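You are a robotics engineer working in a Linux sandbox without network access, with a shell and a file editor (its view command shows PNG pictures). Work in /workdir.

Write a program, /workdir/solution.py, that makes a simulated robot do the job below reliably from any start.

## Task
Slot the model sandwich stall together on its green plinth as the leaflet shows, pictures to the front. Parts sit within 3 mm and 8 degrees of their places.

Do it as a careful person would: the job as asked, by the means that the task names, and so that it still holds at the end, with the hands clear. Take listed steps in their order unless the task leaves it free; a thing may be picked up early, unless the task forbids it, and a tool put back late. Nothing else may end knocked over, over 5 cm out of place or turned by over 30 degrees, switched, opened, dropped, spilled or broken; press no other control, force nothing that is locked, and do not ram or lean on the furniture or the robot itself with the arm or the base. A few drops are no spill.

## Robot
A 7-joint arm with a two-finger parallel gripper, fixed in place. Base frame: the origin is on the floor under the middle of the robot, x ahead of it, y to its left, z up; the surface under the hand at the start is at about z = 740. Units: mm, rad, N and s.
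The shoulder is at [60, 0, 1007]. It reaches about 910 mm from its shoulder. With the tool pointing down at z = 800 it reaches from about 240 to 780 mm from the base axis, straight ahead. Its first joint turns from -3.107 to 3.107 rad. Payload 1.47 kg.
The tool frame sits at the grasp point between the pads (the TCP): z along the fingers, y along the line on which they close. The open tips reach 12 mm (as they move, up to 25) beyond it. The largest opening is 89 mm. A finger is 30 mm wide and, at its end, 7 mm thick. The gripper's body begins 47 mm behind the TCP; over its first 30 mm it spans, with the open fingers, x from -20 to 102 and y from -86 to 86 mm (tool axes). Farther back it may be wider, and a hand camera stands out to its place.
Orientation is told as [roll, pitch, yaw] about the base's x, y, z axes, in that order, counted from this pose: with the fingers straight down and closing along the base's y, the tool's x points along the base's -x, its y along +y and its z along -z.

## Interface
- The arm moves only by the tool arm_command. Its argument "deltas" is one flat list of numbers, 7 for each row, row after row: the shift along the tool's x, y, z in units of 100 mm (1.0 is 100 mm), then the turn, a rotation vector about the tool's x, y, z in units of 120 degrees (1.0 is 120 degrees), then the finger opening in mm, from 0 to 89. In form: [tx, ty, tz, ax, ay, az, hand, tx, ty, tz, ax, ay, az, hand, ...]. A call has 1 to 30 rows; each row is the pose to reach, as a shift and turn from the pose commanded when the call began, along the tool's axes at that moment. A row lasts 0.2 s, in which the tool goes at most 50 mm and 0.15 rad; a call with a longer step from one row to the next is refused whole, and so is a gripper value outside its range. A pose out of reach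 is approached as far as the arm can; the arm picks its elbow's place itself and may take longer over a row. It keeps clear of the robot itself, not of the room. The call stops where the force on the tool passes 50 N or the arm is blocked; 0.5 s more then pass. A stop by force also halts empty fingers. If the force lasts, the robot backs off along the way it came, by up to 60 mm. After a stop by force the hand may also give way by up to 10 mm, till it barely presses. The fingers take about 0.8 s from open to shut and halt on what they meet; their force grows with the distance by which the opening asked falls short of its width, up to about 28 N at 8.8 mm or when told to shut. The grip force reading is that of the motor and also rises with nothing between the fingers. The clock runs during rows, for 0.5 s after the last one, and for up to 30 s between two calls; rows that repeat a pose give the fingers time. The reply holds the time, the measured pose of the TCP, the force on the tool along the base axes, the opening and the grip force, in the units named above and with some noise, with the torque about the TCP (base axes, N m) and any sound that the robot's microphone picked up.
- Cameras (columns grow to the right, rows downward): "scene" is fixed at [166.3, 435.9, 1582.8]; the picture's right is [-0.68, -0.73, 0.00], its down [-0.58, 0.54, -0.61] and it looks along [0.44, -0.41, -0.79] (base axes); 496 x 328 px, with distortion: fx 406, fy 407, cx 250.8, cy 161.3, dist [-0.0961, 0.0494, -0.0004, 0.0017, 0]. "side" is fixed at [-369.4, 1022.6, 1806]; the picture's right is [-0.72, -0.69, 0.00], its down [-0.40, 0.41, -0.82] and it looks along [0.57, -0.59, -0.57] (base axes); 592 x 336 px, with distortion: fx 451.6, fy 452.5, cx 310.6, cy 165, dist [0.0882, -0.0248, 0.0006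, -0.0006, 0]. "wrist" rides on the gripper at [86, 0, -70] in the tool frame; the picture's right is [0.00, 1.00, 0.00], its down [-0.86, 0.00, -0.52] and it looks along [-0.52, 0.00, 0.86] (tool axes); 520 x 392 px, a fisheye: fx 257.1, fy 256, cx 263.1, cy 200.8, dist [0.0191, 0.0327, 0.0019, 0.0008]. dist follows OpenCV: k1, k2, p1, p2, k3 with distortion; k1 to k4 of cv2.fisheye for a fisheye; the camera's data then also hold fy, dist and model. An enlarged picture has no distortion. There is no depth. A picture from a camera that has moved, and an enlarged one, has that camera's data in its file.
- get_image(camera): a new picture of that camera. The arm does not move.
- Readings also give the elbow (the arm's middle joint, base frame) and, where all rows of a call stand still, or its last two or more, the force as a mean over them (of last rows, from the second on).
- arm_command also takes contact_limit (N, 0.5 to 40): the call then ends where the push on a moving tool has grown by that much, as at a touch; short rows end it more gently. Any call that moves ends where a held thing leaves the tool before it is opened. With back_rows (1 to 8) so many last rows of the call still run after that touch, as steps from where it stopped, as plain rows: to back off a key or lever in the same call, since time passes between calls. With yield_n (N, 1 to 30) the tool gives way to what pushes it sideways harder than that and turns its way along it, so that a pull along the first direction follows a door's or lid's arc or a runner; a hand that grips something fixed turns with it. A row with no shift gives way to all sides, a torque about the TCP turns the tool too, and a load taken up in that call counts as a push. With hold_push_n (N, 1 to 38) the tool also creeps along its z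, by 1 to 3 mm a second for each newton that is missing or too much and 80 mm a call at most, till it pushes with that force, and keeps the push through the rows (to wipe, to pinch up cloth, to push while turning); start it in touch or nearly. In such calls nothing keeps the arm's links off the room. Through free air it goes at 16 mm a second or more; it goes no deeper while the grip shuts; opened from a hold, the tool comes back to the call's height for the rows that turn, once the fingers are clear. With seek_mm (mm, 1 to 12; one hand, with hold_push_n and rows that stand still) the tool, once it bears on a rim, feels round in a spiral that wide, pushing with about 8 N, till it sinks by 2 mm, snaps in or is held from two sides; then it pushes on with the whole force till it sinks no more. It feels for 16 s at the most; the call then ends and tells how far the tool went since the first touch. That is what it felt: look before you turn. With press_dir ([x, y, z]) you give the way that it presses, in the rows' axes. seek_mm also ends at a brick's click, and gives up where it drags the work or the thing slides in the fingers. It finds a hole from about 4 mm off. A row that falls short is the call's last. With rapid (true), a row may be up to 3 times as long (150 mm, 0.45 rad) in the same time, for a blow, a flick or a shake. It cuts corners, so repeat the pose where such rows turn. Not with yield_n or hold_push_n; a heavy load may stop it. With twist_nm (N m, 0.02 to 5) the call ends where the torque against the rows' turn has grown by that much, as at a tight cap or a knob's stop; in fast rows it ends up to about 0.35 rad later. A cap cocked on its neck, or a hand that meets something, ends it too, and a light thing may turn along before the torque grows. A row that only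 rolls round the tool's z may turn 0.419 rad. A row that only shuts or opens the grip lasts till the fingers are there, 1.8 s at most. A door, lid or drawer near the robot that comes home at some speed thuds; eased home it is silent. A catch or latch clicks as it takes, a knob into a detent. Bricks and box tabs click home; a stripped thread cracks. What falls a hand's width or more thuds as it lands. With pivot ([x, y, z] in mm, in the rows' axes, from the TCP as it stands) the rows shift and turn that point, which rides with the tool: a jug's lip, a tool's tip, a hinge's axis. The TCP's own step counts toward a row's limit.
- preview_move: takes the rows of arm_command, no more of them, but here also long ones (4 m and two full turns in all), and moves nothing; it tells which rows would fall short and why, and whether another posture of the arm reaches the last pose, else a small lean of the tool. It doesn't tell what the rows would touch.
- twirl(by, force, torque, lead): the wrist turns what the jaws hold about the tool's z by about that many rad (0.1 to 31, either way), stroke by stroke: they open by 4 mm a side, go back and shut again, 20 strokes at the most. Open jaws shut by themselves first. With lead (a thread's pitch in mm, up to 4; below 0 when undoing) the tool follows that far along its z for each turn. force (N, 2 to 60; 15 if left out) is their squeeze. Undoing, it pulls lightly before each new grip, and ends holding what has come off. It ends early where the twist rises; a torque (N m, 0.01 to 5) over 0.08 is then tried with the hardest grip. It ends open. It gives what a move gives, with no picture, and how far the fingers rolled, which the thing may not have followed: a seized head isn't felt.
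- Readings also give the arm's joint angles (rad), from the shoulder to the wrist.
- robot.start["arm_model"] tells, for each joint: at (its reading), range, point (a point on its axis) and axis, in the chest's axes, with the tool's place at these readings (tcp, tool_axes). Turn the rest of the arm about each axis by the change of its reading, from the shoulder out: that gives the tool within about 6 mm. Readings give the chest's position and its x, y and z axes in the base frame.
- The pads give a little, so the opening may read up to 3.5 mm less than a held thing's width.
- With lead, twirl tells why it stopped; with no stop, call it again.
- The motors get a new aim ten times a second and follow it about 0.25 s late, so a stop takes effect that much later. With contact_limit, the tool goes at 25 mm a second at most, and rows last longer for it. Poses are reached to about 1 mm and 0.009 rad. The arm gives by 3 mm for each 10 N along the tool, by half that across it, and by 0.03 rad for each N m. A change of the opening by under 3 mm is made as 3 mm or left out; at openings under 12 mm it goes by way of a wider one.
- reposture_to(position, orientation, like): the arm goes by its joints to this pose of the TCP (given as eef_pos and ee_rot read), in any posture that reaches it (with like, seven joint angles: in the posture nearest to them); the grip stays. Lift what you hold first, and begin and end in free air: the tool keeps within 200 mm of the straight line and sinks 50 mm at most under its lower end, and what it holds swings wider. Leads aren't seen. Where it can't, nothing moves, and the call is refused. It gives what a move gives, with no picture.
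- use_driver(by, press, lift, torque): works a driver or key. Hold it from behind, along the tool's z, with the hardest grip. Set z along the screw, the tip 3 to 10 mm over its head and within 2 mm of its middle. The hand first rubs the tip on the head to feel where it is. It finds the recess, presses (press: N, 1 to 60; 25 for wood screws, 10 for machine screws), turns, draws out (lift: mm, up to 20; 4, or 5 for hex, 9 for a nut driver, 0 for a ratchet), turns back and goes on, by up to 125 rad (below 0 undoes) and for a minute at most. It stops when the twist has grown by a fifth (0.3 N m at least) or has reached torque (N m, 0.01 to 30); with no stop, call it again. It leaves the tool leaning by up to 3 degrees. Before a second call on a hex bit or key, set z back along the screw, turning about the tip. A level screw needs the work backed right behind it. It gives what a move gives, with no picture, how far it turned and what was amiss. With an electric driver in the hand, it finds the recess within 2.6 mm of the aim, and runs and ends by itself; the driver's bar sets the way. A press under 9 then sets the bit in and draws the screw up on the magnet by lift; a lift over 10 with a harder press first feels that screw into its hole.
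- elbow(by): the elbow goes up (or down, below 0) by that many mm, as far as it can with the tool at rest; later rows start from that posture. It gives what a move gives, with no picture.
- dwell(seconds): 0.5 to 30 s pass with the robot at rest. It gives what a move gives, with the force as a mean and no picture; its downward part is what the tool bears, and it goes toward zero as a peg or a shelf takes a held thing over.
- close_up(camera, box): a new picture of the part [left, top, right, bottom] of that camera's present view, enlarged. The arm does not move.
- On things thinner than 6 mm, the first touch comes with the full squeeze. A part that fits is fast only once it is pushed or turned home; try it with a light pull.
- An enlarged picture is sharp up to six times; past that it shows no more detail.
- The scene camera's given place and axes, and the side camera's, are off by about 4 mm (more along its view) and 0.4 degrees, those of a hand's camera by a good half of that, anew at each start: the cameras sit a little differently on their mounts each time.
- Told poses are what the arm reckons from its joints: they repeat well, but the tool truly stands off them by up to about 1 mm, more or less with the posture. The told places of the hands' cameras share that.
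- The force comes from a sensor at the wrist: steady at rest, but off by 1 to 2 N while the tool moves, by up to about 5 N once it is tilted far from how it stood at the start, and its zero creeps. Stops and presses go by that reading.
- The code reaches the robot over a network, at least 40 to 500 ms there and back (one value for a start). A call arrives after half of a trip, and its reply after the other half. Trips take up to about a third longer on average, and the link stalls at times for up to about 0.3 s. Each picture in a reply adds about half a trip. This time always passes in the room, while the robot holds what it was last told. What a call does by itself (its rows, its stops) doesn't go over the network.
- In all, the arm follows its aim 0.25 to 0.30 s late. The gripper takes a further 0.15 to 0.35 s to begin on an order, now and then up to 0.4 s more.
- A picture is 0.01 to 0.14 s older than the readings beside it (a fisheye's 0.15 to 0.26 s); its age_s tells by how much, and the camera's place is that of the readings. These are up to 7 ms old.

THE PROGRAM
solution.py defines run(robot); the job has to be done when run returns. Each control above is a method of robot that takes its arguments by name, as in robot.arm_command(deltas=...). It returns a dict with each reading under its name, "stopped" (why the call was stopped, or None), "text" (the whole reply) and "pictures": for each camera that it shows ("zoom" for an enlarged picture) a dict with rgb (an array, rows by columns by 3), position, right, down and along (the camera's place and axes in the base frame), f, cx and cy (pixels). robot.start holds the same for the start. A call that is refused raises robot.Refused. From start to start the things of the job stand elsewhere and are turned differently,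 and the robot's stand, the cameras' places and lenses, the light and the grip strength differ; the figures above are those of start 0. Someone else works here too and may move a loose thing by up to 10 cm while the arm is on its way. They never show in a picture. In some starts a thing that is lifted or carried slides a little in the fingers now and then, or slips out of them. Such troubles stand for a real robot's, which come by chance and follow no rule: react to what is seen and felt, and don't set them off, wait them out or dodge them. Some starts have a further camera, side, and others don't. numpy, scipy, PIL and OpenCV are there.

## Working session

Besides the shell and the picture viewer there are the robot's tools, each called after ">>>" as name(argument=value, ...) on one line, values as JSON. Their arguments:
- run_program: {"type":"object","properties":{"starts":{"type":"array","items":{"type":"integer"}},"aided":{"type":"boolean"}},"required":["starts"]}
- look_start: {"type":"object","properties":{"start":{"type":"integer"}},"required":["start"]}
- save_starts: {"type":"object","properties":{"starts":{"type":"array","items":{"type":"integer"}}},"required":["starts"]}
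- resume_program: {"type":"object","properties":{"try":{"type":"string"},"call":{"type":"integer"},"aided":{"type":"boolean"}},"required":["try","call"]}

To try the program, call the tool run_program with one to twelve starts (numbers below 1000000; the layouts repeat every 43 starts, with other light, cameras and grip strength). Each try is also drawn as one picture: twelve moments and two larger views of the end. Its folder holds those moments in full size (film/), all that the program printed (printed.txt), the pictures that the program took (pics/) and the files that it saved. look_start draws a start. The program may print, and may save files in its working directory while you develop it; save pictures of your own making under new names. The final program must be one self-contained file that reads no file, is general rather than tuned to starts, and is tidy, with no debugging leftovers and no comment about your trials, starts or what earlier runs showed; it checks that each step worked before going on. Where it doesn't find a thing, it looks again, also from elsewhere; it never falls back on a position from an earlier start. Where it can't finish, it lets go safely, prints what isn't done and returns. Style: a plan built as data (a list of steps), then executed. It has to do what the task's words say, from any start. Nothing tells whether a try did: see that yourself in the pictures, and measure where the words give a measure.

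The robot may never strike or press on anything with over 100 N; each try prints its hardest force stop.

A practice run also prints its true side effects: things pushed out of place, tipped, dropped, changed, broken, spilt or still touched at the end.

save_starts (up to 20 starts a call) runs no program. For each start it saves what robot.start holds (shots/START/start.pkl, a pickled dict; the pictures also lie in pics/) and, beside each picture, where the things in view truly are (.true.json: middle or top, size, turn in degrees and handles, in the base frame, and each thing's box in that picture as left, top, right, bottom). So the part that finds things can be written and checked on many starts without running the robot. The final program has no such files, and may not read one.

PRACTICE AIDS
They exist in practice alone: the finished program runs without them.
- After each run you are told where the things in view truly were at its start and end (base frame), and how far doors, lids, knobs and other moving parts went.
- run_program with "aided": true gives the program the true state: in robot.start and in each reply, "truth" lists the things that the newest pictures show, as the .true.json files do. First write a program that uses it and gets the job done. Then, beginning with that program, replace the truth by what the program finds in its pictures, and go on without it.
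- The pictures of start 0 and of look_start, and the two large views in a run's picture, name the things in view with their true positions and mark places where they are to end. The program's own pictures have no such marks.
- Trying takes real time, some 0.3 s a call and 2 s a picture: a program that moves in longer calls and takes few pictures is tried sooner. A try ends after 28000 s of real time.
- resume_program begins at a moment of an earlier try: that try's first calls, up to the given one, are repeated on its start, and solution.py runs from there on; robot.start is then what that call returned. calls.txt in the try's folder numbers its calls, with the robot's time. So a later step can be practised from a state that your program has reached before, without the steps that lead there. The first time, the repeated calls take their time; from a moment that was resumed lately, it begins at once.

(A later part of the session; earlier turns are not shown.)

```bash
cd /workdir && sed -n 1,420p src/6_job.py
```

```text
# ---------------------------------------------------------------- looking

AHEAD = np.array([550.0, 60.0, BENCH])
VANTAGES = corners((390, 620), (-400, -150, 100, 350), (BENCH,))


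def surround(thing, margin):
    """Points that take in a thing with a margin round it."""
    points = apply(thing.pose, np.vstack(thing.shape.solids))
    return (points[:, None] + margin * np.vstack([np.eye(3), -np.eye(3)])).reshape(-1, 3)


def viewpoint(point, yaw, lean, distance):
    """The hand's pose from which its camera sees the point from that side, clear of the fingers."""
    ahead = np.array([86, 0, -70]) + distance * np.array([-0.26, 0, 0.966])
    return pose(point) @ rz(yaw) @ ry(-lean) @ DOWN @ pose(-ahead)


def upright(where):
    result = swing(where[:3, 2], UP) @ where
    result[:3, 3] = where[:3, 3]
    return result


class Workplace:
    """Keeps track of where the things are, and takes the hand about among them."""

    def __init__(self, robot):
        self.arm = Arm(robot)
        self.hand, self.wrist = self.arm.hand, self.arm.cameras["wrist"]
        self.things = {name: Thing(name, shape) for name, shape in SHAPES.items()}
        self.board, self.plinth = self.things["board"], self.things["plinth"]
        self.surroundings = Thing("surroundings", SURROUNDINGS, np.eye(4), self.board)
        self.lost, self.haunts, self.clutter, self.earlier, self.held = set(), {}, [], [], None

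    def present(self):
        return [thing for thing in self.things.values()
                if thing.local is not None and thing not in self.lost]

    def room(self, without=None, clutter=True):
        standing = [thing for thing in self.things.values() if thing.local is not None
                    and thing not in (self.held, without) and thing not in self.lost - {self.plinth}]
        if self.board.local is not None:
            standing.append(self.surroundings)
        return Room([self.arm.base, *standing, *self.clutter * clutter])

    def floor_at(self, points):
        """The points, each put down on what a thing would lie on there."""
        points = np.array(points, float)
        points[:, 2] = BENCH + 16 if self.board.local is None else self.board.pose[2, 3] - 16
        for thing in (self.board, self.plinth):
            if thing in self.present():
                flat = apply(inv(thing.pose), points) * (1, 1, 0)
                points[thing.shape.distance(flat - UP) < 0, 2] = thing.pose[2, 3]
        return points

    def way_to(self, goal, opening=None):
        gap = max(self.arm.gap, opening or 0)
        return (route(self.arm, goal, self.room(), gap, self.held)
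                or self.clutter and route(self.arm, goal, self.room(clutter=False), gap, self.held))

    def travel(self, goal, opening=None):
        """Takes the hand to the goal; tells whether there was a way."""
        arm = self.arm
        for again in range(3):
            arm.raise_elbow()
            rows = self.way_to(goal, opening)
            if not rows:
                return False
            arm.opening = arm.opening if opening is None else opening
            if not arm.follow(rows):
                if arm.stopped:
                    raise Trouble(f"the arm stopped on its way ({arm.stopped})")
                return False
            distance, angle = apart(arm.pose, goal)
            if distance < 3 + again and angle < 1.5 + again:
                return True
        return False

    def go_and_see(self, point, distance, yaws=(-90, 90, 180), slant=0):
        """Takes the camera to where it sees the point, from the first side that it can."""
        room = self.room()
        for (far, lean), yaw in itertools.product(((0, slant), (0, 0), (60, 0), (0, 20), (60, 30)), yaws):
            goal = viewpoint(point, yaw, lean, distance + far)
            if room.left(goal, self.arm.gap, self.held) > 12 and self.travel(goal):
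                return True
        return False

    def fit(self, views, shown, free):
        return fit(views, shown, free, list(dict.fromkeys([self.hand, *self.present(), *shown])))

    def best_fit(self, views, thing, guesses, spread, weigh=lambda views, thing: 1.0):
        """Fits a thing from each guess at its local pose, keeps the best and tells its quality."""
        tried = [(0.0, thing.local)]
        for thing.local in guesses:
            quality = self.fit(views, [thing], {thing: spread})
            tried.append((quality * weigh(views, thing), thing.local))
        quality, thing.local = max(tried, key=lambda item: item[0])
        return quality

    def overview(self, points):
        """The scene camera's view of the points, and how well it could be aligned on the plinth."""
        view = self.arm.look(points, "scene")
        before = view.camera.local
        quality = self.fit([view], [self.plinth], {view.camera: (1, 1, 0.5, 0, 0, 0.05)})
        if quality < 0.6:
            view.camera.local = before
        return view, quality

    def survey(self):
        """Finds the plinth, the board and the parts that may have rolled off it."""
        arm, plinth, board = self.arm, self.plinth, self.board
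        for thing in self.things.values():
            thing.put(None)
        self.find(plinth)
        board.put(plinth.pose @ inv(at(*HOLDERS["plinth"])))
        parts = [thing for thing in self.things.values() if thing not in (board, plinth)]
        for part in parts:
            part.put(board.pose @ at(*HOLDERS[part.name]), board)
        plinth_views = self.calibrate()
        board.put(plinth.pose @ inv(at(*HOLDERS["plinth"])))
        views = []
        for point in apply(board.pose, [(-150, 0, 0), (150, 0, 0)]):
            if self.go_and_see(point, 330):
                views.append(arm.look(grid(point, 200, 200)))
        self.fit(views, [board], {board: (25, 25, 0, 0, 0, 5)})
        if self.fit(views, [board], {board: (2, 2, 0, 0, 0, 0.4)}) < 0.5:
            raise Trouble("the parts board was not found")
        scene = arm.look(surround(board, 20), "scene")
        for reach in (4, 1):
            self.fit([scene], self.present(), {scene.camera: reach * np.repeat((1, 0.1), 3)})
        loose = [part for part in parts if part.shape.profile]
        self.lost |= {part for part in loose if not self.confirm(part)}
        for part in loose:
            with contextlib.suppress(Hopeless):
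                self.locate(part)
        self.earlier = plinth_views + views
        for view in self.earlier:
            view.known |= {thing: thing.pose for thing in [*self.present(), self.surroundings]}

    def calibrate(self):
        """Feels how high the plinth is, then sees it from three sides to learn how the camera sits."""
        arm, plinth = self.arm, self.plinth
        if (not self.travel(plinth.pose @ at(30, 0, tip_of(0) + 18) @ DOWN, 0)
                or arm.shift(-32 * UP, step=2.5, contact_limit=2.5)):
            raise Trouble("the fingers did not meet the plinth")
        plinth.local[2, 3] = arm.pose[2, 3] - tip_of(0)
        arm.shift(20 * UP)
        views = [arm.look(surround(plinth, 12)) for yaw in (-90, 180, 90)
                 if self.go_and_see(plinth.pose[:3, 3], 230, (yaw,))]
        for _ in range(2 * (len(views) > 1)):
            spots, terms = [], []
            for view in views:
                self.fit([view], [plinth], {plinth: (4, 4, 0, 0, 0, 1), self.wrist: (0, 0, 2, 0, 0, 0)})
                spots += list(plinth.local[:2, 3])
                terms += list(np.c_[np.eye(2), -view.where(self.hand)[:2, :2]])
            plinth.local[:2, 3], shift = np.linalg.lstsq(terms, spots, rcond=None)[0].reshape(2, 2)
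            self.wrist.local = at(*shift, 0) @ self.wrist.local
        free = {plinth: (1, 1, 0, 0, 0, 0.5), self.wrist: (1.5, 1.5, 1.5, 0.25, 0.25, 0.25)}
        if len(views) < 2 or min(self.fit(views, [plinth], free) for _ in range(2)) < 0.8:
            self.wrist.local = arm.mount
            raise Trouble("the plinth did not stay where it was seen")
        return views

    def confirm(self, part, yaws=(-90, 90, 180)):
        """Whether a close look shows the part where it is thought to be."""
        return (self.go_and_see(part.centre, 200, yaws)
                and self.refit([self.arm.look(surround(part, 10))], part) > 0.55)

    def refit(self, views, part):
        """Measures anew a part that stands where it was."""
        spread = (1.5, 1.5, 0.5, 1.5, 1.5, 0) if part.shape.profile else (1, 1, 0.2, 0.8, 0.2, 0.5)
        before = part.local
        quality = self.fit(views, [part], {part: spread})
        if quality < 0.55:
            part.local = before
        return quality

    def others(self, thing):
        """All else that pictures may show."""
        things = [other for other in self.present() if not other.rides_on(thing)]
        return things + [self.hand] + [self.surroundings] * (self.board.local is not None)

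    def look_for(self, thing, point, reach):
        """A view round the point that tells for each pixel how much it looks like the thing."""
        view = self.arm.look(grid(point, reach, reach))
        earlier = [old for old in self.earlier if thing in old.known and thing is not self.plinth]
        view.alike = likeness(view, thing, point, self.others(thing), earlier)
        return view

    def candidates(self, view, thing, places, gap, most):
        """Scores and poses of the thing at those of the places that the view shows."""
        places = places[norm(places[:, :2], axis=1) > 260]
        places = places[~view.hidden(places + 6 * UP, None, self.others(thing))]
        rests = lying(thing.shape, RESTS[thing.name], 15 if thing.shape.profile else 6)
        return search(view, thing.shape, rests, places, gap, most)

    def leads(self, view, thing, point, last):
        """The spots round the point at which the view may show the thing, the likeliest first."""
        places = self.floor_at(grid(point, 280, max(4, thing.shape.radius / 20)))
        found = self.candidates(view, thing, places, 2 * thing.shape.radius, 6)
        found = [(score, apply(guess, thing.shape.centre)) for score, guess in found if score > 0.06]
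        found.sort(key=lambda item: -item[0] / (200**2 + norm(item[1] - last) ** 2))
        return [centre for _, centre in found]

    def locate(self, thing):
        if thing in self.lost:
            self.find(thing)

    def find(self, thing):
        """Looks for a thing: where it was taken from or brought to, then ever farther off."""
        last = AHEAD if thing.local is None else thing.centre
        self.lost.add(thing)
        for haunt in self.haunts.get(thing, ()):
            point = apply(haunt, thing.shape.centre)
            if norm((point - last)[:2]) < 130 and self.examine(thing, self.floor_at([point])[0]):
                return
        points = self.floor_at([last, last, *sorted(VANTAGES, key=lambda p: norm(p - last))])
        for point, yaws in zip(points, itertools.cycle([(-90, 90, 180), (180, 90, -90)])):
            if not self.go_and_see(point, 330, yaws):
                continue
            leads = self.leads(self.look_for(thing, point, 180), thing, point, last)
            if any(self.examine(thing, lead) for lead in leads[:3]):
                return
        raise Hopeless(f"the {thing.name} was not found")

    def examine(self, thing, point):
        """Whether close looks from several sides show the thing near the point; it is then put there."""
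        shape, views, before = thing.shape, [], (thing.local, thing.parent)
        last = None if thing.local is None else thing.pose
        reach, spread = shape.radius + 35, (3, 3, 3, 5, 5, 5)
        if thing is self.plinth:
            spread = (4, 4, 10 * (self.board.local is None), 0, 0, 3)
        places = self.floor_at(grid(point, 36, max(2.4, shape.radius / 35)))
        haunts = [haunt for haunt in self.haunts.get(thing, ())
                  if norm((apply(haunt, shape.centre) - point)[:2]) < 50]

        def look_from(*sides):
            for yaws in sides:
                if self.go_and_see(point, 170 + 0.8 * reach, yaws, 12):
                    views.append(self.look_for(thing, point, reach))

        def best_of(known, found):
            guesses = [*known, *(where for _, where in found)]
            return self.best_fit(views, thing, guesses, spread, self.credence)

        thing.put(None)
        look_from(*[(-90, 90), (180, 135, -135)][:1 if self.board.local is None else 2])
        flat = [found for view in views for found in self.candidates(view, thing, places, 12, 4)]
        there = best_of(haunts, flat) > (0.68 if thing is self.plinth else 0.8)
        if not there and thing is not self.plinth and any(view.alike.mean() > 0.01 for view in views):
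            look_from((90, 45, -45))
            known = haunts + [thing.local] * (thing.local is not None)
            there = best_of(known, tumble(views, shape, point, self.others(thing), 10)) > 0.66
        if not there:
            thing.local, thing.parent = before
            return False
        self.lost.remove(thing)
        if thing.name in TABS or thing.name == "counter":
            self.tell_face(views, thing, last)
        self.note_clutter(thing)
        return True

    def credence(self, views, thing):
        """From 0 to 1, how far the thing's pose covers pixels that look like it."""
        points, values = apply(thing.pose, thing.shape.flesh), []
        for view in views:
            seen = view.inside(view.project(points), 1) & ~view.hidden(points, None, self.others(thing))
            values += list(view.sample(view.alike, points[seen]))
        return min(1.0, np.mean(values) / 0.3) if len(values) > len(points) / 2 else 0.0

    def tell_face(self, views, part, before):
        """Takes a plain face for a plate's back; else the part faces as it did, and right way up."""
        if part.name == "counter":
            if part.pose[2, 2] < 0:
                part.local = part.local @ at(0, 0, 6) @ ry(180)
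            wrong = part.pose[:3, 1] @ self.board.pose[:3, 1] < 0
        else:
            seen = [(*pattern(view, part, self.others(part)), view) for view in views]
            strength, square, view = max(seen, key=lambda item: item[1])
            wrong = part.pose[:3, 1] @ before[:3, 1] < 0
            if part.name in PLAIN_BACKED and square > 0.25:
                wrong = (apply(inv(part.pose), view.eye)[1] > 0) != (strength < 0.08)
        if wrong:
            part.local = part.local @ rz(180)

    def note_clutter(self, part):
        """Takes what is coloured on the bench round the part for something to keep off."""
        if part is self.plinth or part.centre[2] > self.board.pose[2, 3] + 25:
            return
        view = self.arm.look(grid(part.centre, 150, 150))
        points = self.floor_at(grid(part.centre, 200, 5))
        seen = view.inside(view.project(points + 10 * UP), 1) & (points[:, 2] < self.board.pose[2, 3] - 8)
        seen &= ~view.hidden(points + 10 * UP, None, [self.surroundings])
        beyond = view.eye + 1.2 * (points + 10 * UP - view.eye)
        seen &= ~view.hidden(beyond, None, [self.hand, *self.present()])
        if seen.sum() < 500:
            return
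        tint = view.sample(tints(view), points[seen] + 10 * UP)
        seen[seen] = norm(tint - np.median(tint, 0), axis=1) > 0.3
        mask = cv2.morphologyEx(seen.reshape(81, 81).astype(np.uint8), cv2.MORPH_OPEN, np.ones((4, 4)))
        count, labels = cv2.connectedComponents(mask)
        for label in range(1, count):
            foot = points[labels.ravel() == label]
            foot = foot[ConvexHull(foot[:, :2]).vertices]
            top = (3 * foot + foot.mean(0)) / 4 + 55 * UP
            heap = Thing("clutter", Shape([np.vstack([foot, foot + 25 * UP, top])]), np.eye(4))
            self.clutter = [old for old in self.clutter if norm(old.centre - heap.centre) > 20] + [heap]


# ---------------------------------------------------------------- holding

@dataclass(eq=False)
class Grip:
    """Where the hand is in the frame of the part that it holds, and how wide that is.

    A grip by a flat part's edges tells the pose in which the fingertips are 3 mm off its near face,
    and the shift that takes them on to its far face. It is gentle, as the pads overlap so little.
    """
    hand: np.ndarray
    width: float
    cost: float
    reach: np.ndarray = field(default_factory=lambda: np.zeros(3))

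    @property
    def by_edges(self):
        return self.reach.any()

    @property
    def opening(self):
        return self.width + (10 if self.width < 10 else 12)

    @property
    def shut(self):
        return self.width - 5 if self.by_edges else 0

    def holds(self, gap):
        return gap > max(self.shut + 1.2, self.width - 5)


def face_grips(holds, tilts, insets, cost):
    for (rank, (x, z, width)), tilt, inset, flip in itertools.product(holds, tilts, insets, (0, 180)):
        hand = at(x, 0, z) @ ry(tilt) @ rz(flip) @ DOWN @ at(0, 0, inset - tip_of(width))
        yield Grip(hand, width, cost + 12 * rank - 3 * inset)


def edge_grips(name):
    plane, thickness = SLABS.get(name, (np.eye(4), 3))
    leans = (0, 25, -25, 38, -38, 45, -45, 52, -52, 58, -58)
    for (rank, (x, z, angle, width)), lean, face, flip in itertools.product(
            enumerate(EDGE_HOLDS[name]), leans, (0, 180), (90, 270)):
        for side in {x, -x}:
            over = plane @ at(side, 0, z) @ ry(angle) @ rx(face) @ at(0, -3 - thickness / 2, 0)
            turn = rx(lean - 90) @ rz(flip)
            corner = 13.5 * np.sign(round(turn[1, 0], 3))
            yield Grip(over @ turn @ at(-corner, 0, -tip_of(width)), width, 40 + 8 * rank,
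                       over[:3, 1] * (3 + thickness))


def rim_grips(name):
    """Grips by the faces of a flat part, just inside its rim, all round it."""
    plane, thickness = SLABS.get(name, (np.eye(4), 3))
    shape = SHAPES[name]
    middle = apply(inv(plane), shape.centre) * (1, 0, 1)
    for angle in np.radians(range(0, 360, 45)):
        line = middle + np.outer(np.arange(70), (np.cos(angle), 0, np.sin(angle)))
        inside = np.flatnonzero(shape.distance(apply(plane, line)) < -1.4)
        if len(inside) and inside[-1] > 9:
            x, _, z = line[inside[-1] - 9]
            for grip in face_grips([(0, (x, z, thickness))], range(0, 360, 15), (8,), 45):
                yield Grip(plane @ grip.hand, grip.width, grip.cost)


@functools.lru_cache(maxsize=None)
def grips_for(step):
    """The ways to hold a part. It costs extra if the camera would look down on the parasol."""
    shape = SHAPES[step.part]
    if shape.profile:
        grips = list(face_grips(enumerate(step.holds), range(0, 181, 10), (11, 8, 5.5), 0))
    else:
        grips = list(face_grips(enumerate(step.holds), range(-50, 51, 5), (8,), 0))
    if step.part in EDGE_HOLDS:
        grips += [*rim_grips(step.part), *edge_grips(step.part)]
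    for grip in grips:
        if step.part == "parasol" and grip.hand[1, 1] > 0:
            grip.cost += 0.5 * angle_between(grip.hand[:3, 2], -UP)
    alone = Room([Thing(step.part, shape, np.eye(4))])
    return [grip for grip in grips
            if alone.left(pose(grip.reach) @ grip.hand, grip.opening, enough=3) > 1.5]


def lean_of(grip, poses):
    """How far the hand leans at the least, holding the part so at one of the poses."""
    return np.degrees(np.arccos(min(1.0, -(poses[:, 2] @ grip.hand[:, 2]).min())))


def pinched(part, grip):
    """The held part's pose in the hand once the pads have centred and squared it."""
    local = part.local
    point = apply(grip.hand, (0, 0, tip_of(grip.width) - 8))
    spot = apply(local, point) * (1, 0, 1)
    if part.shape.profile:
        squared = swing(local[:3, 2], local[:3, 2] * (1, 0, 1)) @ local
    else:
        squared = swing(local[:3, :3] @ grip.hand[:3, 1], np.array([0, 1.0, 0])) @ local
    return pose(spot - apply(squared, point)) @ squared


def rolls_of(part):
    """The poses that the part may as well be taken to have: a round one's, rolled about its axis."""
    where = part.pose
    if not part.shape.profile:
        return [where]
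    if abs(where[2, 2]) < 0.98:
        where = where @ rz(np.degrees(np.arctan2(where[2, 1], where[2, 0])))
    rolls = [where @ rz(roll) for roll in ANY]
    return sorted((r for r in rolls if abs(r[2, 1]) < 0.3), key=lambda r: round(abs(r[2, 1]), 1))
```

```bash
cd /workdir && sed -n 420,800p src/6_job.py
```

```text
def way_out(room, where, gap):
    """The shift, along the fingers or straight up, on which the open hand has the more room."""
    ways = (-40 * where[:3, 2], 40 * UP)
    rooms = [min(room.left(pose(way * share) @ where, gap, enough=6) for share in (0.25, 0.5, 1))
             for way in ways]
    return ways[1] if rooms[1] > rooms[0] + 0.5 else ways[0]


# ---------------------------------------------------------------- the job

AIMS = grid(0, 3.5, 0.1)[:, :2]


def window(aim, size):
    """For each of the AIMS, from 0 to 1, whether it lies within that size of this one."""
    return 1 / (1 + (((AIMS - aim) / size) ** 6).sum(-1))


def chances(step, stops):
    """How likely each of the AIMS is the right one, given where the part has come to a stop so far."""
    chance = 1 / (1 + ((AIMS / (0.7, 0.4)) ** 2).sum(1)) ** 2.5
    rim = np.percentile([step.depth] + [stop[2] for stop in stops], 75)
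    for stop in stops:
        caught = window(stop[:2], np.add(step.play, step.bevel))
        chance *= 0.1 + caught if stop[2] < rim - 1 else 1 - 0.7 * caught
        chance *= 1 - 0.85 * window(stop[:2], step.play)
    return chance


class Job(Workplace):
    """Takes the parts and fits them."""

    def __init__(self, robot):
        super().__init__(robot)
        self.grip, self.misses = None, collections.Counter()

    def place_of(self, name):
        """A thing's place in the plinth's frame, of the ways it may face the one nearest to its own."""
        if name == "plinth":
            return np.eye(4)
        step, now = STEPS[name], inv(self.plinth.pose) @ self.things[name].pose
        return min((at(*step.place) @ rz(turn) for turn in step.turns), key=lambda p: apart(p, now)[1])

    def in_place(self, part):
        place = self.plinth.pose @ self.place_of(part.name)
        tilt, angle = angle_between(part.pose[:3, 2], UP), apart(part.pose, place)[1]
        bears = part.name in TABS and part.name in MOUTHS
        return (norm(part.centre - apply(place, part.shape.centre)) < 2.7
                and tilt < (1.9 if bears else 6) and (part.shape.profile or angle < 7))

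    def goal_of(self, step, turn):
        """Where the part is to end, given how the things that take it stand."""
        if step.onto == ("board",):
            return upright(self.board.pose @ at(*step.place) @ rz(turn)) @ step.rest
        ideal, actual = [], []
        for name in step.onto:
            mouth = [(x, 0, MOUTHS[name]) for x in (-10, 10)]
            ideal += list(apply(self.place_of(name), mouth))
            actual += list(apply(inv(self.plinth.pose) @ self.things[name].pose, mouth))
        ideal, actual = (np.array(points)[:, :2] @ (1, 1j) for points in (ideal, actual))
        yaw = np.angle(((actual - actual.mean()) * np.conj(ideal - ideal.mean())).sum())
        middle = actual.mean() + (complex(*step.place[:2]) - ideal.mean()) * np.exp(1j * yaw)
        local = at(middle.real, middle.imag, step.place[2]) @ rz(np.degrees(yaw) + turn)
        return upright(self.plinth.pose @ local)

    def suits(self, room, where, grip, lift, margin):
        """Whether the hand has room to open and close at this pose and can go up from it."""
        states = (0, grip.opening), (lift / 2, grip.opening), (0, grip.width)
        return (where[2, 2] < -0.3 and where[2, 0] > -0.72
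                and all(room.left(pose(UP * z) @ where, gap, enough=margin + 1) > margin
                        for z, gap in states)
                and all(self.arm.chain.solve(pose(UP * z) @ where) is not None for z in (lift, 0)))

    def choose(self, grips, part, goals, lift, steepest):
        """A grip on the part as it lies with which it can be put at one of the goals, or None."""
        rolls, wide, bare = np.array(rolls_of(part)), self.room(part), self.room(part, clutter=False)
        options, goals = [], np.array(goals)
        for grip in grips:
            leans = lean_of(grip, rolls), lean_of(grip, goals)
            if leans[0] > 72 or leans[1] > (72 if part.shape.profile else steepest):
                continue
            cost = round(grip.cost + 0.7 * np.hypot(*leans)) + 25 * self.misses[part, grip.width]
            options += [(cost, grip, wide, 5.0), (cost + 15, grip, wide, 2.0)]
            options += [(cost + 200, grip, bare, 2.0)] * bool(self.clutter)

        def usable():
            for _, grip, room, margin in sorted(options, key=lambda option: option[0]):
                starts = (r for r in rolls if self.suits(room, r @ grip.hand, grip, 30, margin))
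                for start in itertools.islice(starts, 1):
                    if any(self.suits(room, goal @ grip.hand, grip, lift, margin) for goal in goals):
                        yield grip, start

        for grip, start in itertools.islice(usable(), 15):
            if any(self.way_to(near, grip.opening) for near in self.approaches(part, start, grip)):
                part.put(start)
                return grip
        return None

    def approaches(self, part, where, grip):
        """The poses, with the part not yet between the fingers, from which the hand may go straight to it."""
        goal, alone = where @ grip.hand, Room([Thing(part.name, part.shape, where)])
        for shift in (way_out(self.room(), goal, grip.opening), 30 * UP, 60 * UP):
            nears = [pose(shift * share) @ goal for share in (1, 1.4, 1.8)]
            yield next((near for near in nears if alone.left(near, 0) > 5), nears[-1])

    def pick(self, part, grip):
        arm = self.arm
        if not any(self.travel(near, grip.opening) for near in self.approaches(part, part.pose, grip)):
            raise Trouble(f"there is no way to the {part.name}")
        if self.refit([arm.look(surround(part, 8))], part) < 0.55:
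            self.lost.add(part)
            raise Trouble(f"the {part.name} is not where it was")
        goal = part.pose @ grip.hand
        if not all(arm.line(stop, contact_limit=5) for stop in (between(goal, arm.pose, 0.12), goal)):
            raise Trouble(f"the fingers met something on their way to the {part.name}")
        if grip.by_edges:
            self.reach_down(part.pose[:3, :3] @ grip.reach, grip)
        arm.fingers(grip.shut)
        if not grip.holds(arm.gap) or arm.gap > grip.width + 2:
            self.misses[part, grip.width] += 1
            self.lost.add(part)
            raise Trouble(f"the fingers did not close on the {part.name}")
        self.held, self.grip, self.haunts[part] = part, grip, [part.pose]
        part.put(part.pose, self.hand)
        part.local = pinched(part, grip)
        arm.shift(UP * 24, step=4, contact_limit=12)
        self.check_hold()

    def reach_down(self, way, grip):
        """Feels for what a plate lies on, and leaves room for the fingers to lengthen as they close."""
        arm = self.arm
        if not arm.shift(way + 3 * unit(way), step=1.5, contact_limit=2):
            arm.line(arm.pose @ at(0, 0, min(0, tip_of(grip.opening) - tip_of(grip.width) + 1.5)))

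    def check_hold(self):
        if not self.grip.holds(self.arm.gap):
            raise Trouble(f"the {self.held.name} has slipped out")

    def let_go(self, where, parent=None):
        """Opens the fingers, takes the part to be at that pose and draws the hand away."""
        arm = self.arm
        arm.fingers(self.grip.opening)
        self.held.put(where, parent)
        self.held = None
        arm.shift(way_out(self.room(), arm.pose, arm.gap), step=7, contact_limit=6)

    def clear_spots(self, part):
        """Poses of the part on the bench before the board, well away from other things."""
        others = [thing for thing in self.present() + self.clutter if thing is not part]
        points = self.floor_at(apply(self.board.pose, corners(range(-200, 201, 50), (-235,), (0,))))
        room = np.min([other.shape.distance(apply(inv(other.pose), points + 8 * UP)) for other in others], 0)
        order = np.argsort(norm(points - part.centre, axis=1) - 10 * np.minimum(room, 100))
        rests = lying(part.shape, STOPOVERS[part.name], 30)
        return [pose(point) @ rest for point in points[order[:2]] for rest in rests]

    def put_down(self, spots):
        """Lowers the held part at the nearest of the poses that suits, till it touches."""
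        arm, part, room = self.arm, self.held, self.room()
        spots = sorted(spots, key=lambda spot: apart(spot, part.pose)[1])
        for margin, spot in itertools.product((5.0, 1.0, -3.0), spots):
            goal = spot @ inv(part.local)
            if self.suits(room, goal, self.grip, 25, margin) and self.travel(pose(25 * UP) @ goal):
                break
        else:
            raise Trouble(f"there is no place to put the {part.name} down")
        arm.line(pose(12 * UP) @ goal)
        self.check_hold()
        near = surround(part, 12)
        self.measure_held(arm.look(near), self.overview(np.vstack([near, surround(self.plinth, 0)]))[0])
        arm.shift(-22 * UP, step=2, contact_limit=2, rest=0)
        self.check_hold()
        self.let_go(pose((part.centre - apply(spot, part.shape.centre)) * (1, 1, 0)) @ spot)

    def joints_for(self, step, part):
        """The step, and then the ways to stand its part in a free slot."""
        room = self.room(part)
        return [step] + [parking for parking in parkings(part.name)
                         if room.around(part.shape, pose(15 * UP) @ self.goal_of(parking, 0), 3) > 1]

    def fetch(self, step, part):
        """Takes the part so that it can go in, or else so that it can be put down for a new grip."""
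        errands = [([self.goal_of(joint, turn) for turn in joint.turns], joint.depth + 8, 56)
                   for joint in self.joints_for(step, part)]
        for errand in [*errands, (self.clear_spots(part), 25, 72)]:
            grip = self.choose(grips_for(step), part, *errand)
            if grip is not None:
                return self.pick(part, grip)
        raise Hopeless(f"there is no way to hold the {part.name}")

    def deliver(self, step, part):
        """Fits the held part, or else leaves it where it can be taken with a better grip."""
        if not any(self.seat(joint, part) for joint in self.joints_for(step, part)):
            self.put_down(self.clear_spots(part))

    def seat(self, step, part):
        """Brings the held part beside its place, if there is a way, slides it in and lets go."""
        room, base = self.room(), self.board if "board" in step.onto else self.plinth
        for margin, turn in itertools.product((12.0, 5.0, 2.0, 1.0), step.turns):
            goal = self.goal_of(step, turn)
            wait = pose(base.pose[:3, :3] @ (*step.aside, step.depth + 15)) @ goal
            if (self.suits(room, goal @ inv(part.local), self.grip, step.depth + 8, margin)
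                    and self.travel(wait @ inv(part.local))):
                break
        else:
            return False
        self.haunts[part][1:] = [goal]
        self.sight(step, part, turn)
        if self.shifted(step):
            return False
        self.feel_in(step, part, turn)
        self.let_go(self.goal_of(step, turn), base)
        return True

    def sight(self, step, part, turn):
        """Measures what takes the held part, and the part, which may have slid in the fingers."""
        arm, plinth = self.arm, self.plinth
        self.check_hold()
        mouth = pose(step.depth * UP) @ self.goal_of(step, turn)
        view = arm.look(np.vstack([surround(part, 10), apply(mouth, part.shape.skin)]))
        before = plinth.local
        seen = self.fit([view], [plinth], {plinth: (1, 1, 0, 0, 0, 0.4)}) > 0.7
        if not seen:
            plinth.local = before
        scene, quality = self.overview(np.vstack([surround(part, 15), surround(plinth, 0)]))
        if not seen and quality < 0.6 and "board" not in step.onto:
            self.lost.add(plinth)
            raise Trouble("the plinth is not where it was")
        for name in set(step.onto) - {"plinth"}:
            thing = self.things[name]
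            tilt = min(0.4, 28 / thing.shape.radius)
            self.fit_leaning([view], thing, (0.4, 0.4, 0.1, tilt, tilt / 2, tilt))
        self.measure_held(view, scene)

    def measure_held(self, view, scene):
        """Fits the held part, which may have slid down or turned between the pads."""
        part = self.held
        slid = [inv(self.arm.pose) @ pose(-by * UP) @ part.pose for by in (0, 4, 8)]
        if part.shape.profile:
            self.best_fit([view, scene], part, slid, (2.5, 1, 2.5, 2, 4, 0))
            self.fit([view], [part], {part: (0.7, 0.7, 0.5, 1, 1, 0)})
            return
        across = abs(self.grip.hand[:3, 1])
        spread = np.r_[2 - 1.6 * across, 0.4 + 2.6 * across]
        self.best_fit([view, scene], part, slid, np.maximum(spread, 1.5 * self.grip.by_edges))
        if not self.grip.by_edges:
            self.fit([view], [part], {part: (0.4, 0.4, 0.1, 0.3, 0.2, 0.3)})

    def feel_in(self, step, part, turn):
        """Lowers the part at the likeliest spot, again and again, till it slides home."""
        arm, stops, height = self.arm, [], step.depth + 11
        skin = apply(step.rest, part.shape.skin)
        lead = skin[skin[:, 2] < skin[:, 2].min() + 0.5].mean(0) if step.depth < 30 else 36 * UP

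        def offset():
            return apply(step.rest @ inv(self.goal_of(step, turn)) @ part.pose @ inv(step.rest), lead) - lead

        for attempt in range(18):
            goal, chance = self.goal_of(step, turn) @ inv(step.rest), chances(step, stops)
            trials = AIMS[np.argsort(-chance)[:200]]
            best = trials[np.argmax(window(trials[:, None], step.play) @ chance)]
            for _ in range(5):
                wanted = goal @ at(*best, height) @ step.rest @ inv(part.local)
                if apart(arm.pose, wanted)[1] < 0.35:
                    wanted = pose(goal[:3, :3] @ (np.r_[best, height] - offset())) @ arm.pose
                arm.line(wanted, step=4, contact_limit=4)
                if (window(offset()[:2], step.play) - 0.7 * window(best, step.play)) @ chance > 0:
                    break
            arm.shift(-UP * (offset()[2] + 3 - step.home[0]), step=3, contact_limit=4, rest=0)
            self.check_hold()
            as_before = attempt % 6 and abs(offset()[2] - stops[-1][2]) < 2.5
            if abs(offset()[2]) > 0.85 * step.home[1] and not as_before:
                self.sight(step, part, turn)
            if offset()[2] < step.home[0]:
                raise Trouble(f"the {part.name} has missed its place")
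            if offset()[2] < step.home[1]:
                return
            stops.append(offset())
            height = offset()[2] + 3.5
            arm.shift(UP * 3.5, rest=0)
        raise Trouble(f"the {part.name} does not go in")

    def fit_leaning(self, views, part, spread):
        """Fits a part that is at its place, where a plate may lean as far as its slot lets it."""
        guesses = [part.local] + [upright(part.local) @ rx(lean) for lean in (-2.7, 2.7) if part.name in TABS]
        return self.best_fit(views, part, guesses, spread,
                             lambda _, thing: 1 - 0.04 * angle_between(thing.pose[:3, 2], UP))

    def check(self, part):
        """Looks whether the fitted part is at its place, from other sides too if in doubt."""
        arm, before = self.arm, part.local
        spread = (0.8, 0.8, 1.2, 1, 1, 0 if part.shape.profile else 1)
        views = [arm.look(surround(part, 10)), self.overview(surround(self.plinth, 40))[0]]
        for yaws in ((), (135, 90), (-135, -90)):
            if self.go_and_see(part.centre, 220, yaws):
                views = [view for view in views if view.camera is self.wrist][-1:]
                views.append(arm.look(surround(part, 15)))
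            part.local = before
            if self.fit_leaning(views, part, spread) > 0.5 and self.in_place(part):
                return
        self.lost.add(part)
        raise Trouble(f"the {part.name} does not sit at its place")

    def shifted(self, step):
        """The parts that are to take the step's part but are no longer quite in place."""
        parts = [self.things[name] for name in step.onto if name in STEPS]
        return [part for part in parts if part in self.lost or not self.in_place(part)]

    def do(self, step):
        """Does a step, from whatever state its part is in."""
        part = self.things[step.part]
        for _ in range(8):
            self.locate(self.plinth)
            self.locate(part)
            if self.held is None:
                if self.in_place(part):
                    return part.put(part.pose, self.plinth)
                for other in self.shifted(step):
                    self.lost.add(other)
                    self.do(STEPS[other.name])
                self.fetch(step, part)
            self.deliver(step, part)
            if self.in_place(part):
                return self.check(part)
            self.haunts[part] = [part.pose]
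            self.lost.add(part)
        raise Hopeless(f"no grip on the {part.name} lets it go in")

    def recover(self):
        """Gets the hand clear after a trouble, and notes a part that has left it."""
        arm = self.arm
        arm.follow([arm.pose], rest=4)
        if self.held is None:
            arm.fingers(arm.gap + 10 if arm.opening < arm.gap - 1 else arm.opening)
        elif not self.grip.holds(arm.gap):
            self.held.put(self.held.pose)
            self.lost.add(self.held)
            self.held = None
        arm.shift(UP * 30, step=5, contact_limit=10)

    def persist(self, action, *arguments):
        """Does something, trying anew after a trouble; tells whether it is done."""
        for _ in range(10):
            try:
                action(*arguments)
                return True
            except Trouble as trouble:
                print(f"Trouble: {trouble}.")
                with contextlib.suppress(Trouble):
                    self.recover()
                if isinstance(trouble, Hopeless):
                    break
        return False

    def withdraw(self):
        """Takes a part that is still held back to where it came from, and the hand well clear."""
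        arm = self.arm
        if self.held is not None:
            if self.travel(pose(25 * UP) @ self.haunts[self.held][0] @ inv(self.held.local)):
                self.check_hold()
            arm.shift(-300 * UP, step=4, contact_limit=2)
            self.let_go(self.held.pose)
        if self.plinth.local is None or not self.go_and_see(self.plinth.centre, 330):
            arm.shift(80 * UP, contact_limit=5)


def run(robot):
    job, left = Job(robot), list(PLAN)
    if job.persist(job.survey):
        while left and job.persist(job.do, left[0]):
            del left[0]
    job.persist(job.withdraw)
    print(f"Not fitted: {', '.join(step.part for step in left)}." if left else "The stall is complete.")
```

```bash
cd /workdir && cat src/3_vision.py
```

```text
# ---------------------------------------------------------------- vision

def told_pose(picture):
    return frame(picture["position"], picture["right"], picture["down"], picture["along"])


def pixels(lens, points):
    """Where points, given in a camera's frame, show in its picture."""
    x, y, z = np.moveaxis(points, -1, 0)
    if lens.get("model") == "fisheye":
        r = np.hypot(x, y) + 1e-9
        w = np.arctan2(r, z)
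        scale = w * np.polyval([*lens["dist"][::-1], 1], w * w) / r
    else:
        scale = 1 / np.maximum(z, 1.0)
        if lens.get("model") == "radial":
            k1, k2 = lens["dist"][:2]
            scale = scale * np.polyval([k2, k1, 1], np.minimum((x * x + y * y) * scale**2, 1))
    return np.stack([lens["f"] * scale * x + lens["cx"],
                     lens.get("fy", lens["f"]) * scale * y + lens["cy"]], -1)


class View:
    """A picture, its camera, and how the hand stood when it was taken."""

    def __init__(self, picture, camera, hand):
        self.lens, self.camera = picture, camera
        self.hand, self.hand_shape, self.known = hand, hand.shape, {hand: hand.pose}
        self.rgb = np.ascontiguousarray(picture["rgb"], np.float32)
        self.size, self.alike = np.array(self.rgb.shape[1::-1]), None
        grain = self.rgb - cv2.GaussianBlur(self.rgb, (0, 0), 1.5)
        self.faint = 0.35 + 0.4 * np.median(abs(grain))

    def where(self, thing):
        return thing.pose_given(self.known)

    def shape_of(self, thing):
        return self.hand_shape if thing is self.hand else thing.shape

    @property
    def eye(self):
        return self.where(self.camera)[:3, 3]

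    def project(self, points):
        return pixels(self.lens, apply(inv(self.where(self.camera)), points))

    def inside(self, spots, border):
        return ((spots > border) & (spots < self.size - 1 - border)).all(-1)

    def entry(self, thing, points, grow=0.0):
        back = inv(self.where(thing))
        return self.shape_of(thing).entry(apply(back, self.eye), apply(back, points), grow)

    def hidden(self, points, owner, things):
        """Which of a thing's points lie behind itself, or behind or next to another thing."""
        return np.any([self.entry(thing, points, -0.15 if thing is owner else 1.3) < 1
                       for thing in things], axis=0)

    def logs(self):
        return np.log(cv2.GaussianBlur(self.rgb, (0, 0), 1.2) + 4)

    def sample(self, image, points):
        """The values of an image of this view's size where the points show."""
        spots = np.clip(np.rint(self.project(points)).astype(int), 0, self.size - 1)
        return image[spots[..., 1], spots[..., 0]]

    def marks(self, thing, things, most):
        """The visible marks of a thing: their points, directions and dark sides."""
        where = self.where(thing)
        marks = self.shape_of(thing).marks(apply(inv(where), self.eye))
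        points = apply(where, marks[:, :3])
        ways, darks = marks[:, 3:6] @ where[:3, :3].T, marks[:, 6:9] @ where[:3, :3].T
        spots = self.project(points)
        stride = norm(self.project(points + ways) - spots, axis=1)
        keep = self.inside(spots, 4) & (stride * marks[:, 9] > 3.5)
        keep[keep] = ~self.hidden(points[keep], thing, things)
        weight = keep * stride * np.clip(15 / marks[:, 9], 1, 1 if thing.shape.profile else 4)
        count = np.floor(np.cumsum(weight) / max(5.0, weight.sum() / most))
        keep &= np.diff(count, prepend=0) > 0
        return points[keep], ways[keep], darks[keep]

    def edges_across(self, points, ways, darks, span):
        """For each mark, the picture's edges within span pixels across it.

        Returns their offsets and strengths, and how the mark's own offset grows as it moves.
        """
        spots = self.project(points)
        tangent = unit(self.project(points + 0.1 * ways) - spots)
        normal = tangent[:, ::-1] * (1, -1)
        growth = np.stack([((self.project(points + 0.1 * axis) - spots) * normal).sum(1) / 0.1
                           for axis in np.eye(3)], 1)
        steps = np.arange(-span - 3, span + 3.1, 0.5)
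        grid = (spots[:, None, None] + steps[:, None] * normal[:, None, None]
                + np.arange(-2, 3)[:, None, None] * 1.2 * tangent[:, None, None])
        flat = grid.reshape(len(spots), -1, 2).astype(np.float32)
        colours = cv2.remap(self.rgb, flat, None, cv2.INTER_LINEAR, None, cv2.BORDER_REPLICATE)
        profile = colours.reshape(*grid.shape[:3], 3).mean(1)
        slope = 2 * gaussian_filter1d(profile, 2.2, axis=1, order=1, mode="nearest")
        grey = slope.mean(2)
        steep = np.sqrt(grey**2 + 4 * slope.var(2))
        wrong_way = grey * (growth * darks).sum(1)[:, None] > 0
        left, mid, right = steep[:, :-2], steep[:, 1:-1], steep[:, 2:]
        peak = (mid > left) & (mid >= right) & ~wrong_way[:, 1:-1] & (mid > self.faint)
        offsets = steps[1:-1] + 0.25 * (right - left) / np.maximum(2 * mid - left - right, 1e-6)
        strengths = peak * mid**2 / (mid**2 + (3 * self.faint)**2) * (1 + 0.1 * np.log1p(mid))
        best = np.argsort(-strengths, axis=1)[:, :max(3, int(span / 3))]
        return (np.take_along_axis(offsets, best, 1), np.take_along_axis(strengths, best, 1),
                growth)


def pivot_of(thing):
    return np.zeros(3) if thing.shape is None else thing.shape.centre


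def gather(views, shown, free, things, span):
    """The edges near all visible marks, and how the marks move with the free things."""
    found = []
    for view, thing in itertools.product(views, shown):
        points, ways, darks = view.marks(thing, things, 400 // len(views) ** 0.5)
        if not len(points):
            continue
        growth = view.edges_across(points, ways, darks, 1)[2]
        columns = []
        for mover, spread in free.items():
            where = view.where(mover)
            sign = int(thing.rides_on(mover)) - int(view.camera.rides_on(mover))
            lever = np.radians(np.cross(points - apply(where, pivot_of(mover)), growth))
            columns.append(sign * np.c_[growth @ where[:3, :3], lever @ where[:3, :3]] * spread)
        found.append((view, points, ways, darks, np.hstack(columns)))
    if not found:
        return None
    motion = np.vstack([f[4] for f in found])
    span = span or int(np.clip(2.7 * np.percentile(norm(motion, axis=1), 90), 6, 110))
    edges = [view.edges_across(points, ways, darks, span) for view, points, ways, darks, _ in found]
    return np.vstack([e[0] for e in edges]), np.vstack([e[1] for e in edges]), motion, span


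def matches(offsets, strengths, shifts, blur):
    """For marks shifted so, the weight of the best edge for each, and that edge's offset."""
    weights = strengths / (1 + ((offsets - shifts[..., None]) / blur) ** 2) ** 2
    best = weights.argmax(-1)
    return weights.max(-1), offsets[np.arange(len(offsets)), best]


def climb(offsets, strengths, motion, guesses, moved, blurs):
    """Improves each guess, a move in units of the spreads; returns the best of them."""
    worth = min(1.0, 60 / len(motion))
    for blur in blurs:
        weights, goals = matches(offsets, strengths, guesses @ motion.T, blur)
        pull = (weights * 4 * worth / (blur**2 + 5))[..., None] * motion
        stiffness = pull.transpose(0, 2, 1) @ motion + np.eye(len(moved))
        guesses = np.linalg.solve(stiffness, ((goals[:, None] @ pull)[:, 0] - moved)[..., None])[..., 0]
    weights = matches(offsets, strengths, guesses @ motion.T, 2.0)[0]
    return guesses[np.argmax(worth * weights.sum(1) - 0.5 * ((guesses + moved) ** 2).sum(1))]


def likely_moves(offsets, strengths, motion, span):
    """The most promising of many random moves, and the blur that they are good to."""
    blur = max(2.0, span / 12)
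    shifts = np.arange(-span, span + 1.0)
    table = matches(offsets, strengths, np.repeat(shifts[:, None], len(motion), 1), 1.5 * blur)[0]
    table[[0, -1]] = 0
    random = np.random.default_rng(0)
    guesses = random.normal(size=(4000, motion.shape[1])) * random.uniform(0.2, 1.3, (4000, 1))
    for scatter in (0.25, 0.1, 0.0):
        rows = np.clip(np.rint(guesses @ motion.T) + span, 0, 2 * span).astype(int)
        score = (table[rows, np.arange(len(motion))].sum(1) * min(1.0, 60 / len(motion))
                 - 0.5 * (guesses**2).sum(1))
        best = guesses[np.argsort(-score)[:40]]
        if not scatter:
            return np.vstack([best[:20], np.zeros(motion.shape[1])]), blur
        guesses = np.repeat(best, 50, 0)
        guesses[1::2] += scatter * random.normal(size=guesses[1::2].shape)
        guesses = np.unique(guesses, axis=0)


def fit(views, shown, free, things):
    """Moves the free things till the edges of the shown ones match the pictures.

    free tells for each thing how far it may be off, along and about its own axes.
    Returns how well the visible marks then lie on edges, from 0 to 1.
    """
    moved = np.zeros(6 * len(free))
    for span in (None, 7, 4, 4):
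        gathered = gather(views, shown, free, things, span)
        if gathered is None or len(gathered[0]) < 12:
            return 0.0
        offsets, strengths, motion, reach = gathered
        if span is None:
            guesses, blur = likely_moves(offsets, strengths, motion, reach)
            blurs = np.geomspace(1.5 * blur, 1.5, 8)
        else:
            guesses, blurs = np.zeros((1, len(moved))), np.geomspace(span / 2.5, 1.0, 5)
        step = climb(offsets, strengths, motion, guesses, moved, blurs)
        moved += step
        for (thing, spread), part in zip(free.items(), step.reshape(-1, 6)):
            pivot, change = pivot_of(thing), part * spread
            thing.local = thing.local @ pose(pivot + change[:3], change[3:]) @ pose(-pivot)
    weights = matches(offsets, strengths, motion @ step, 1.8)[0]
    return float(np.mean(weights > 0.3) + np.mean(np.minimum(weights, 1))) / 2


def edge_maps(view, slack):
    """For eight directions, how well an edge runs so within slack pixels of each place."""
    smooth = cv2.GaussianBlur(view.rgb, (0, 0), 0.9)
    dx, dy = (cv2.Sobel(smooth, cv2.CV_32F, *order) / 8 for order in ((1, 0), (0, 1)))
    tensor = ((dx + 1j * dy) ** 2).mean(2)
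    strength = abs(tensor) / (abs(tensor) + (3 * view.faint) ** 2)
    maps = [strength * np.exp(3 * (np.cos(np.angle(-tensor) - k * np.pi / 4) - 1)) for k in range(8)]
    maps = [cv2.GaussianBlur(maximum_filter(m, 2 * slack + 1), (0, 0), 0.7 * slack) for m in maps]
    return np.array(maps) - 0.6 * cv2.GaussianBlur(np.mean(maps, 0), (0, 0), 3 * slack)


def tints(view):
    """The logarithms of red and of blue over green."""
    return view.logs[..., ::2] - view.logs[..., 1:2]


def standing_out(view, size):
    """How much each pixel differs from what is round it, from 0 to 1."""
    ground = cv2.medianBlur(view.rgb.astype(np.uint8), min(255, int(2.2 * size) | 1))
    change = view.logs - np.log(ground + 4.0)
    change -= np.clip(change.mean(2, keepdims=True), -0.3, 0)
    return 1 - np.exp(-(change**2).sum(2) / 0.2**2)


def changes(view, things, earlier):
    """How much each pixel differs from what earlier views show of the same spot of the same thing.

    It is 0 to 1, or below 0 where none of them shows that spot.
    """
    lens, (rows, columns) = view.lens, np.mgrid[1:view.size[1]:3, 1:view.size[0]:3]
    rays = np.stack([columns - lens["cx"], rows - lens["cy"], np.full(rows.shape, lens["f"])], -1)
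    ends = apply(view.where(view.camera), 900 * unit(rays.reshape(-1, 3)))
    shares = np.array([view.entry(thing, ends) for thing in things])
    points, owners = view.eye + (ends - view.eye) * shares.min(0)[:, None], shares.argmin(0)
    colours, least = view.logs[rows, columns].reshape(-1, 3), np.full(len(points), np.inf)
    for old in earlier:
        moves = np.array([old.where(thing) @ inv(view.where(thing)) for thing in things])[owners]
        there = (moves[:, :3, :3] @ points[..., None])[..., 0] + moves[:, :3, 3]
        seen = old.inside(old.project(there), 1)
        seen[seen] = ~old.hidden(there[seen] + 4 * unit(old.eye - there[seen]), None, old.known)
        if seen.sum() > 500:
            change = colours[seen] - old.sample(old.logs, there[seen])
            change -= np.median(change, 0)
            change -= 0.8 * np.clip(change.mean(1, keepdims=True), -0.4, 0.4)
            least[seen] = np.minimum(least[seen], norm(change, axis=1))
    result = np.where(np.isinf(least), -1, 1 - np.exp(-(least / 0.09) ** 2))
    sizes = np.array([thing.shape.radius for thing in things])[owners]
    result[sizes < 100] = 0.15 + 0.4 * np.maximum(result[sizes < 100], 0)
    result[(sizes > 1000) & (points[:, 2] > BENCH + 6)] = 0
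    return cv2.resize(result.reshape(rows.shape), tuple(view.size), interpolation=cv2.INTER_NEAREST)


def likeness(view, thing, point, others, earlier):
    """How much each pixel is new to the picture, or else stands out, and has the thing's tint."""
    odd = standing_out(view, 2 * thing.shape.radius * view.lens["f"] / norm(point - view.eye))
    if earlier:
        changed = changes(view, others, earlier)
        odd = np.where(changed < 0, 0.7 * odd, changed)
    if thing.name not in TINTS:
        return odd
    tint = np.array(TINTS[thing.name])
    return odd * np.exp(-((tints(view) - tint) ** 2).sum(2) / (0.35 + 0.3 * norm(tint)) ** 2)


def pattern(view, thing, others):
    """How strong a pattern the near face of a plate shows, and how squarely it is seen."""
    eye = apply(inv(thing.pose), view.eye)
    points = thing.shape.centre + corners(np.arange(-50, 50.1), (0,), np.arange(-50, 50.1))
    face = (thing.shape.distance(points) < 0).reshape(101, 101)
    points = apply(thing.pose, points + (0, 1.5 * np.sign(eye[1]), 0))
    seen = view.inside(view.project(points), 2) & ~view.hidden(points, thing, others)
    seen = ~maximum_filter(~(face & seen.reshape(101, 101)), 7)
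    if seen.sum() < 100:
        return 0.0, 0.0
    logs = view.sample(view.logs, points).reshape(101, 101, 3)
    ground = gaussian_filter(logs * seen[..., None], (3, 3, 0))[seen]
    detail = logs[seen] - ground / gaussian_filter(seen * 1.0, 3)[seen, None]
    square = abs(unit(eye - thing.shape.centre)[1]) * seen.sum() / (~maximum_filter(~face, 7)).sum()
    return np.percentile(norm(detail, axis=1), 85), square


def search(view, shape, rests, places, gap, most):
    """Scores and poses, that gap apart, for a shape in one of the rests at one of the places."""
    camera, alike = view.where(view.camera), view.alike
    places = places[view.inside(view.project(places), 3)]
    if not len(places):
        return []
    scale = view.lens["f"] / np.median(norm(places - view.eye, axis=1))
    maps = edge_maps(view, max(1, round(scale * max(1.5, shape.radius / 25))))

    def lookup(points):
        found = np.rint(pixels(view.lens, points)).astype(int)
        return np.clip(found, 0, view.size - 1).T[::-1]

    seen = apply(inv(camera), places).astype(np.float32)
    promise = cv2.blur(alike, (int(2 * scale * shape.radius) | 1,) * 2)[tuple(lookup(seen))]
    keep = promise > 0.1 * min(0.3, promise.max())
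    places, seen = places[keep], seen[keep]
    cells = np.unique(np.floor(places[:, :2] / 120), axis=0, return_inverse=True)[1].ravel()
    found = []
    for cell, rest in itertools.product(np.unique(cells), rests):
        here = np.flatnonzero(cells == cell)
        middle, turn = places[here].mean(0), (rest[:3, :3].T @ camera[:3, :3]).astype(np.float32)
        origins = seen[here, None] + (rest[:3, 3] @ camera[:3, :3]).astype(np.float32)
        body = alike[tuple(lookup(origins + shape.flesh[:40] @ turn))].mean(0)
        good = np.argsort(-body)[:400]
        eye = apply(inv(rest), view.eye - middle)
        marks = shape.marks(eye)
        marks = marks[::max(1, len(marks) // 160)]
        marks = marks[shape.entry(eye, marks[:, :3], -0.15) == 1]
        points = middle + apply(rest, marks[:, :3])
        ways = view.project(points + marks[:, 3:6] @ rest[:3, :3].T) - view.project(points)
        bins = np.rint(np.arctan2(ways[:, 1], ways[:, 0]) * 8 / np.pi).astype(int) % 8
        rows, columns = lookup(origins[good] + marks[:, :3].astype(np.float32) @ turn)
        score = np.average(maps[bins[:, None], rows, columns], 0, norm(ways, axis=1)) * body[good]
        found += [(score[k], pose(places[here[good[k]]]) @ rest) for k in np.argsort(-score)[:2]]
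    return distinct(shape, found, gap, most)


def distinct(shape, found, gap, most):
    """The best of the scores and poses, each that gap from the better ones."""
    best = []
    for score, where in sorted(found, key=lambda item: -item[0]):
        if len(best) < most and all(mismatch(shape, where, other) > gap for _, other in best):
            best.append((score, where))
    return best


def carve(views, places, things):
    """For places in space, how much all views show a new thing there, and an edge of it."""
    body, rim = np.ones((2, len(places)), np.float32)
    for view in views:
        scale = view.lens["f"] / norm(places.mean(0) - view.eye)
        edges = np.clip(edge_maps(view, max(1, round(0.8 * scale))).max(0), 0, 1)
        body *= view.sample(maximum_filter(view.alike, round(2 * scale)), places) ** (2 / len(views))
        rim *= view.sample(edges + 0.05, places) ** (1 / len(views))
    some = np.flatnonzero(body > 0.03)
    for thing in things:
        inside = thing.shape.distance(apply(inv(thing.pose), places[some])) < -1.5
        body[some[inside]] = 0
    return body, rim * np.sqrt(body)


def tumble(views, shape, point, things, most):
    """Scores and poses, in any attitude near the point, that fill what looks like the shape."""
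    random, reach = np.random.default_rng(0), round(shape.radius / 2 + 17)
    steps, low = np.arange(2 * reach), point - (2 * reach, 2 * reach, 20)
    places = low + 2 * np.stack(np.meshgrid(steps, steps, steps[:reach + 20], indexing="ij"), -1)
    fields = [field.reshape(places.shape[:3]) for field in carve(views, places.reshape(-1, 3), things)]
    marks = shape.fixed_marks[:, :3]
    probes = [(p - shape.centre).astype(np.float32)
              for p in (shape.flesh[:40], marks[random.permutation(len(marks))[:80]])]

    def score(centres, turns, slack):
        turns, total = turns.as_matrix().astype(np.float32), 1.0
        for field, points in zip(fields, probes):
            field = np.pad(gaussian_filter(maximum_filter(field, 2 * slack + 1), 0.5 + slack / 2), 1)
            cells = ((centres - low + 3)[:, None].astype(np.float32) + points @ turns.transpose(0, 2, 1)) / 2
            cells = np.ravel_multi_index(cells.astype(int).T, field.shape, mode="clip")
            total = total * field.ravel()[cells].mean(0)
        return total

    weights = gaussian_filter(fields[1] ** 2, shape.radius / 8).ravel().astype(float) + 1e-12
    centres = places.reshape(-1, 3)[random.choice(len(weights), 60000, p=weights / weights.sum())]
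    turns = Rotation.from_quat(random.normal(size=(60000, 4)))
    best = np.argsort(-score(centres, turns, 2))[:300]
    for scatter in np.geomspace(7, 0.7, 12):
        steps = (scatter * random.normal(size=(300, 30, 6)) * np.linspace(0, 1, 30)[:, None]).reshape(-1, 6)
        best = np.repeat(best, 30)
        centres = centres[best] + steps[:, :3]
        turns = Rotation.from_rotvec(steps[:, 3:] * 1.3 / shape.radius) * turns[best]
        scores = score(centres, turns, int(scatter / 2.5))
        best = scores.reshape(300, 30).argmax(1) + 30 * np.arange(300)
    found = [(scores[k], pose(centres[k], turns[k].as_rotvec(degrees=True)) @ pose(-shape.centre))
             for k in best]
    return distinct(shape, found, 8, most)


def mismatch(shape, a, b):
    """How far apart the ends of a shape are in two poses, whichever way it faces."""
    x = 0 if shape.profile else shape.radius
    points = shape.centre + corners((-x, x), (0,), (-shape.radius, shape.radius)) * 0.7
    return min(norm(apply(a, points) - apply(b @ rz(turn), points), axis=1).max() for turn in (0, 180))


def lying(shape, rests, step):
    """The shape in those rests, turned all round, on z = 0 with its centre over the origin."""
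    result = []
    for tilt, spin in rests:
        turned_so = rx(tilt) @ ry(spin)
        x, y, _ = apply(turned_so, shape.centre)
        rest = at(-x, -y, -apply(turned_so, shape.skin)[:, 2].min()) @ turned_so
        alike = shape.profile and abs(rest[2, 2]) > 0.99
        result += [rz(turn) @ rest for turn in range(0, 1 if alike else 360, step)]
    return result


def grid(centre, reach, step):
    steps = np.arange(-reach, reach + 0.1, step)
    return centre + corners(steps, steps, (0,))
```

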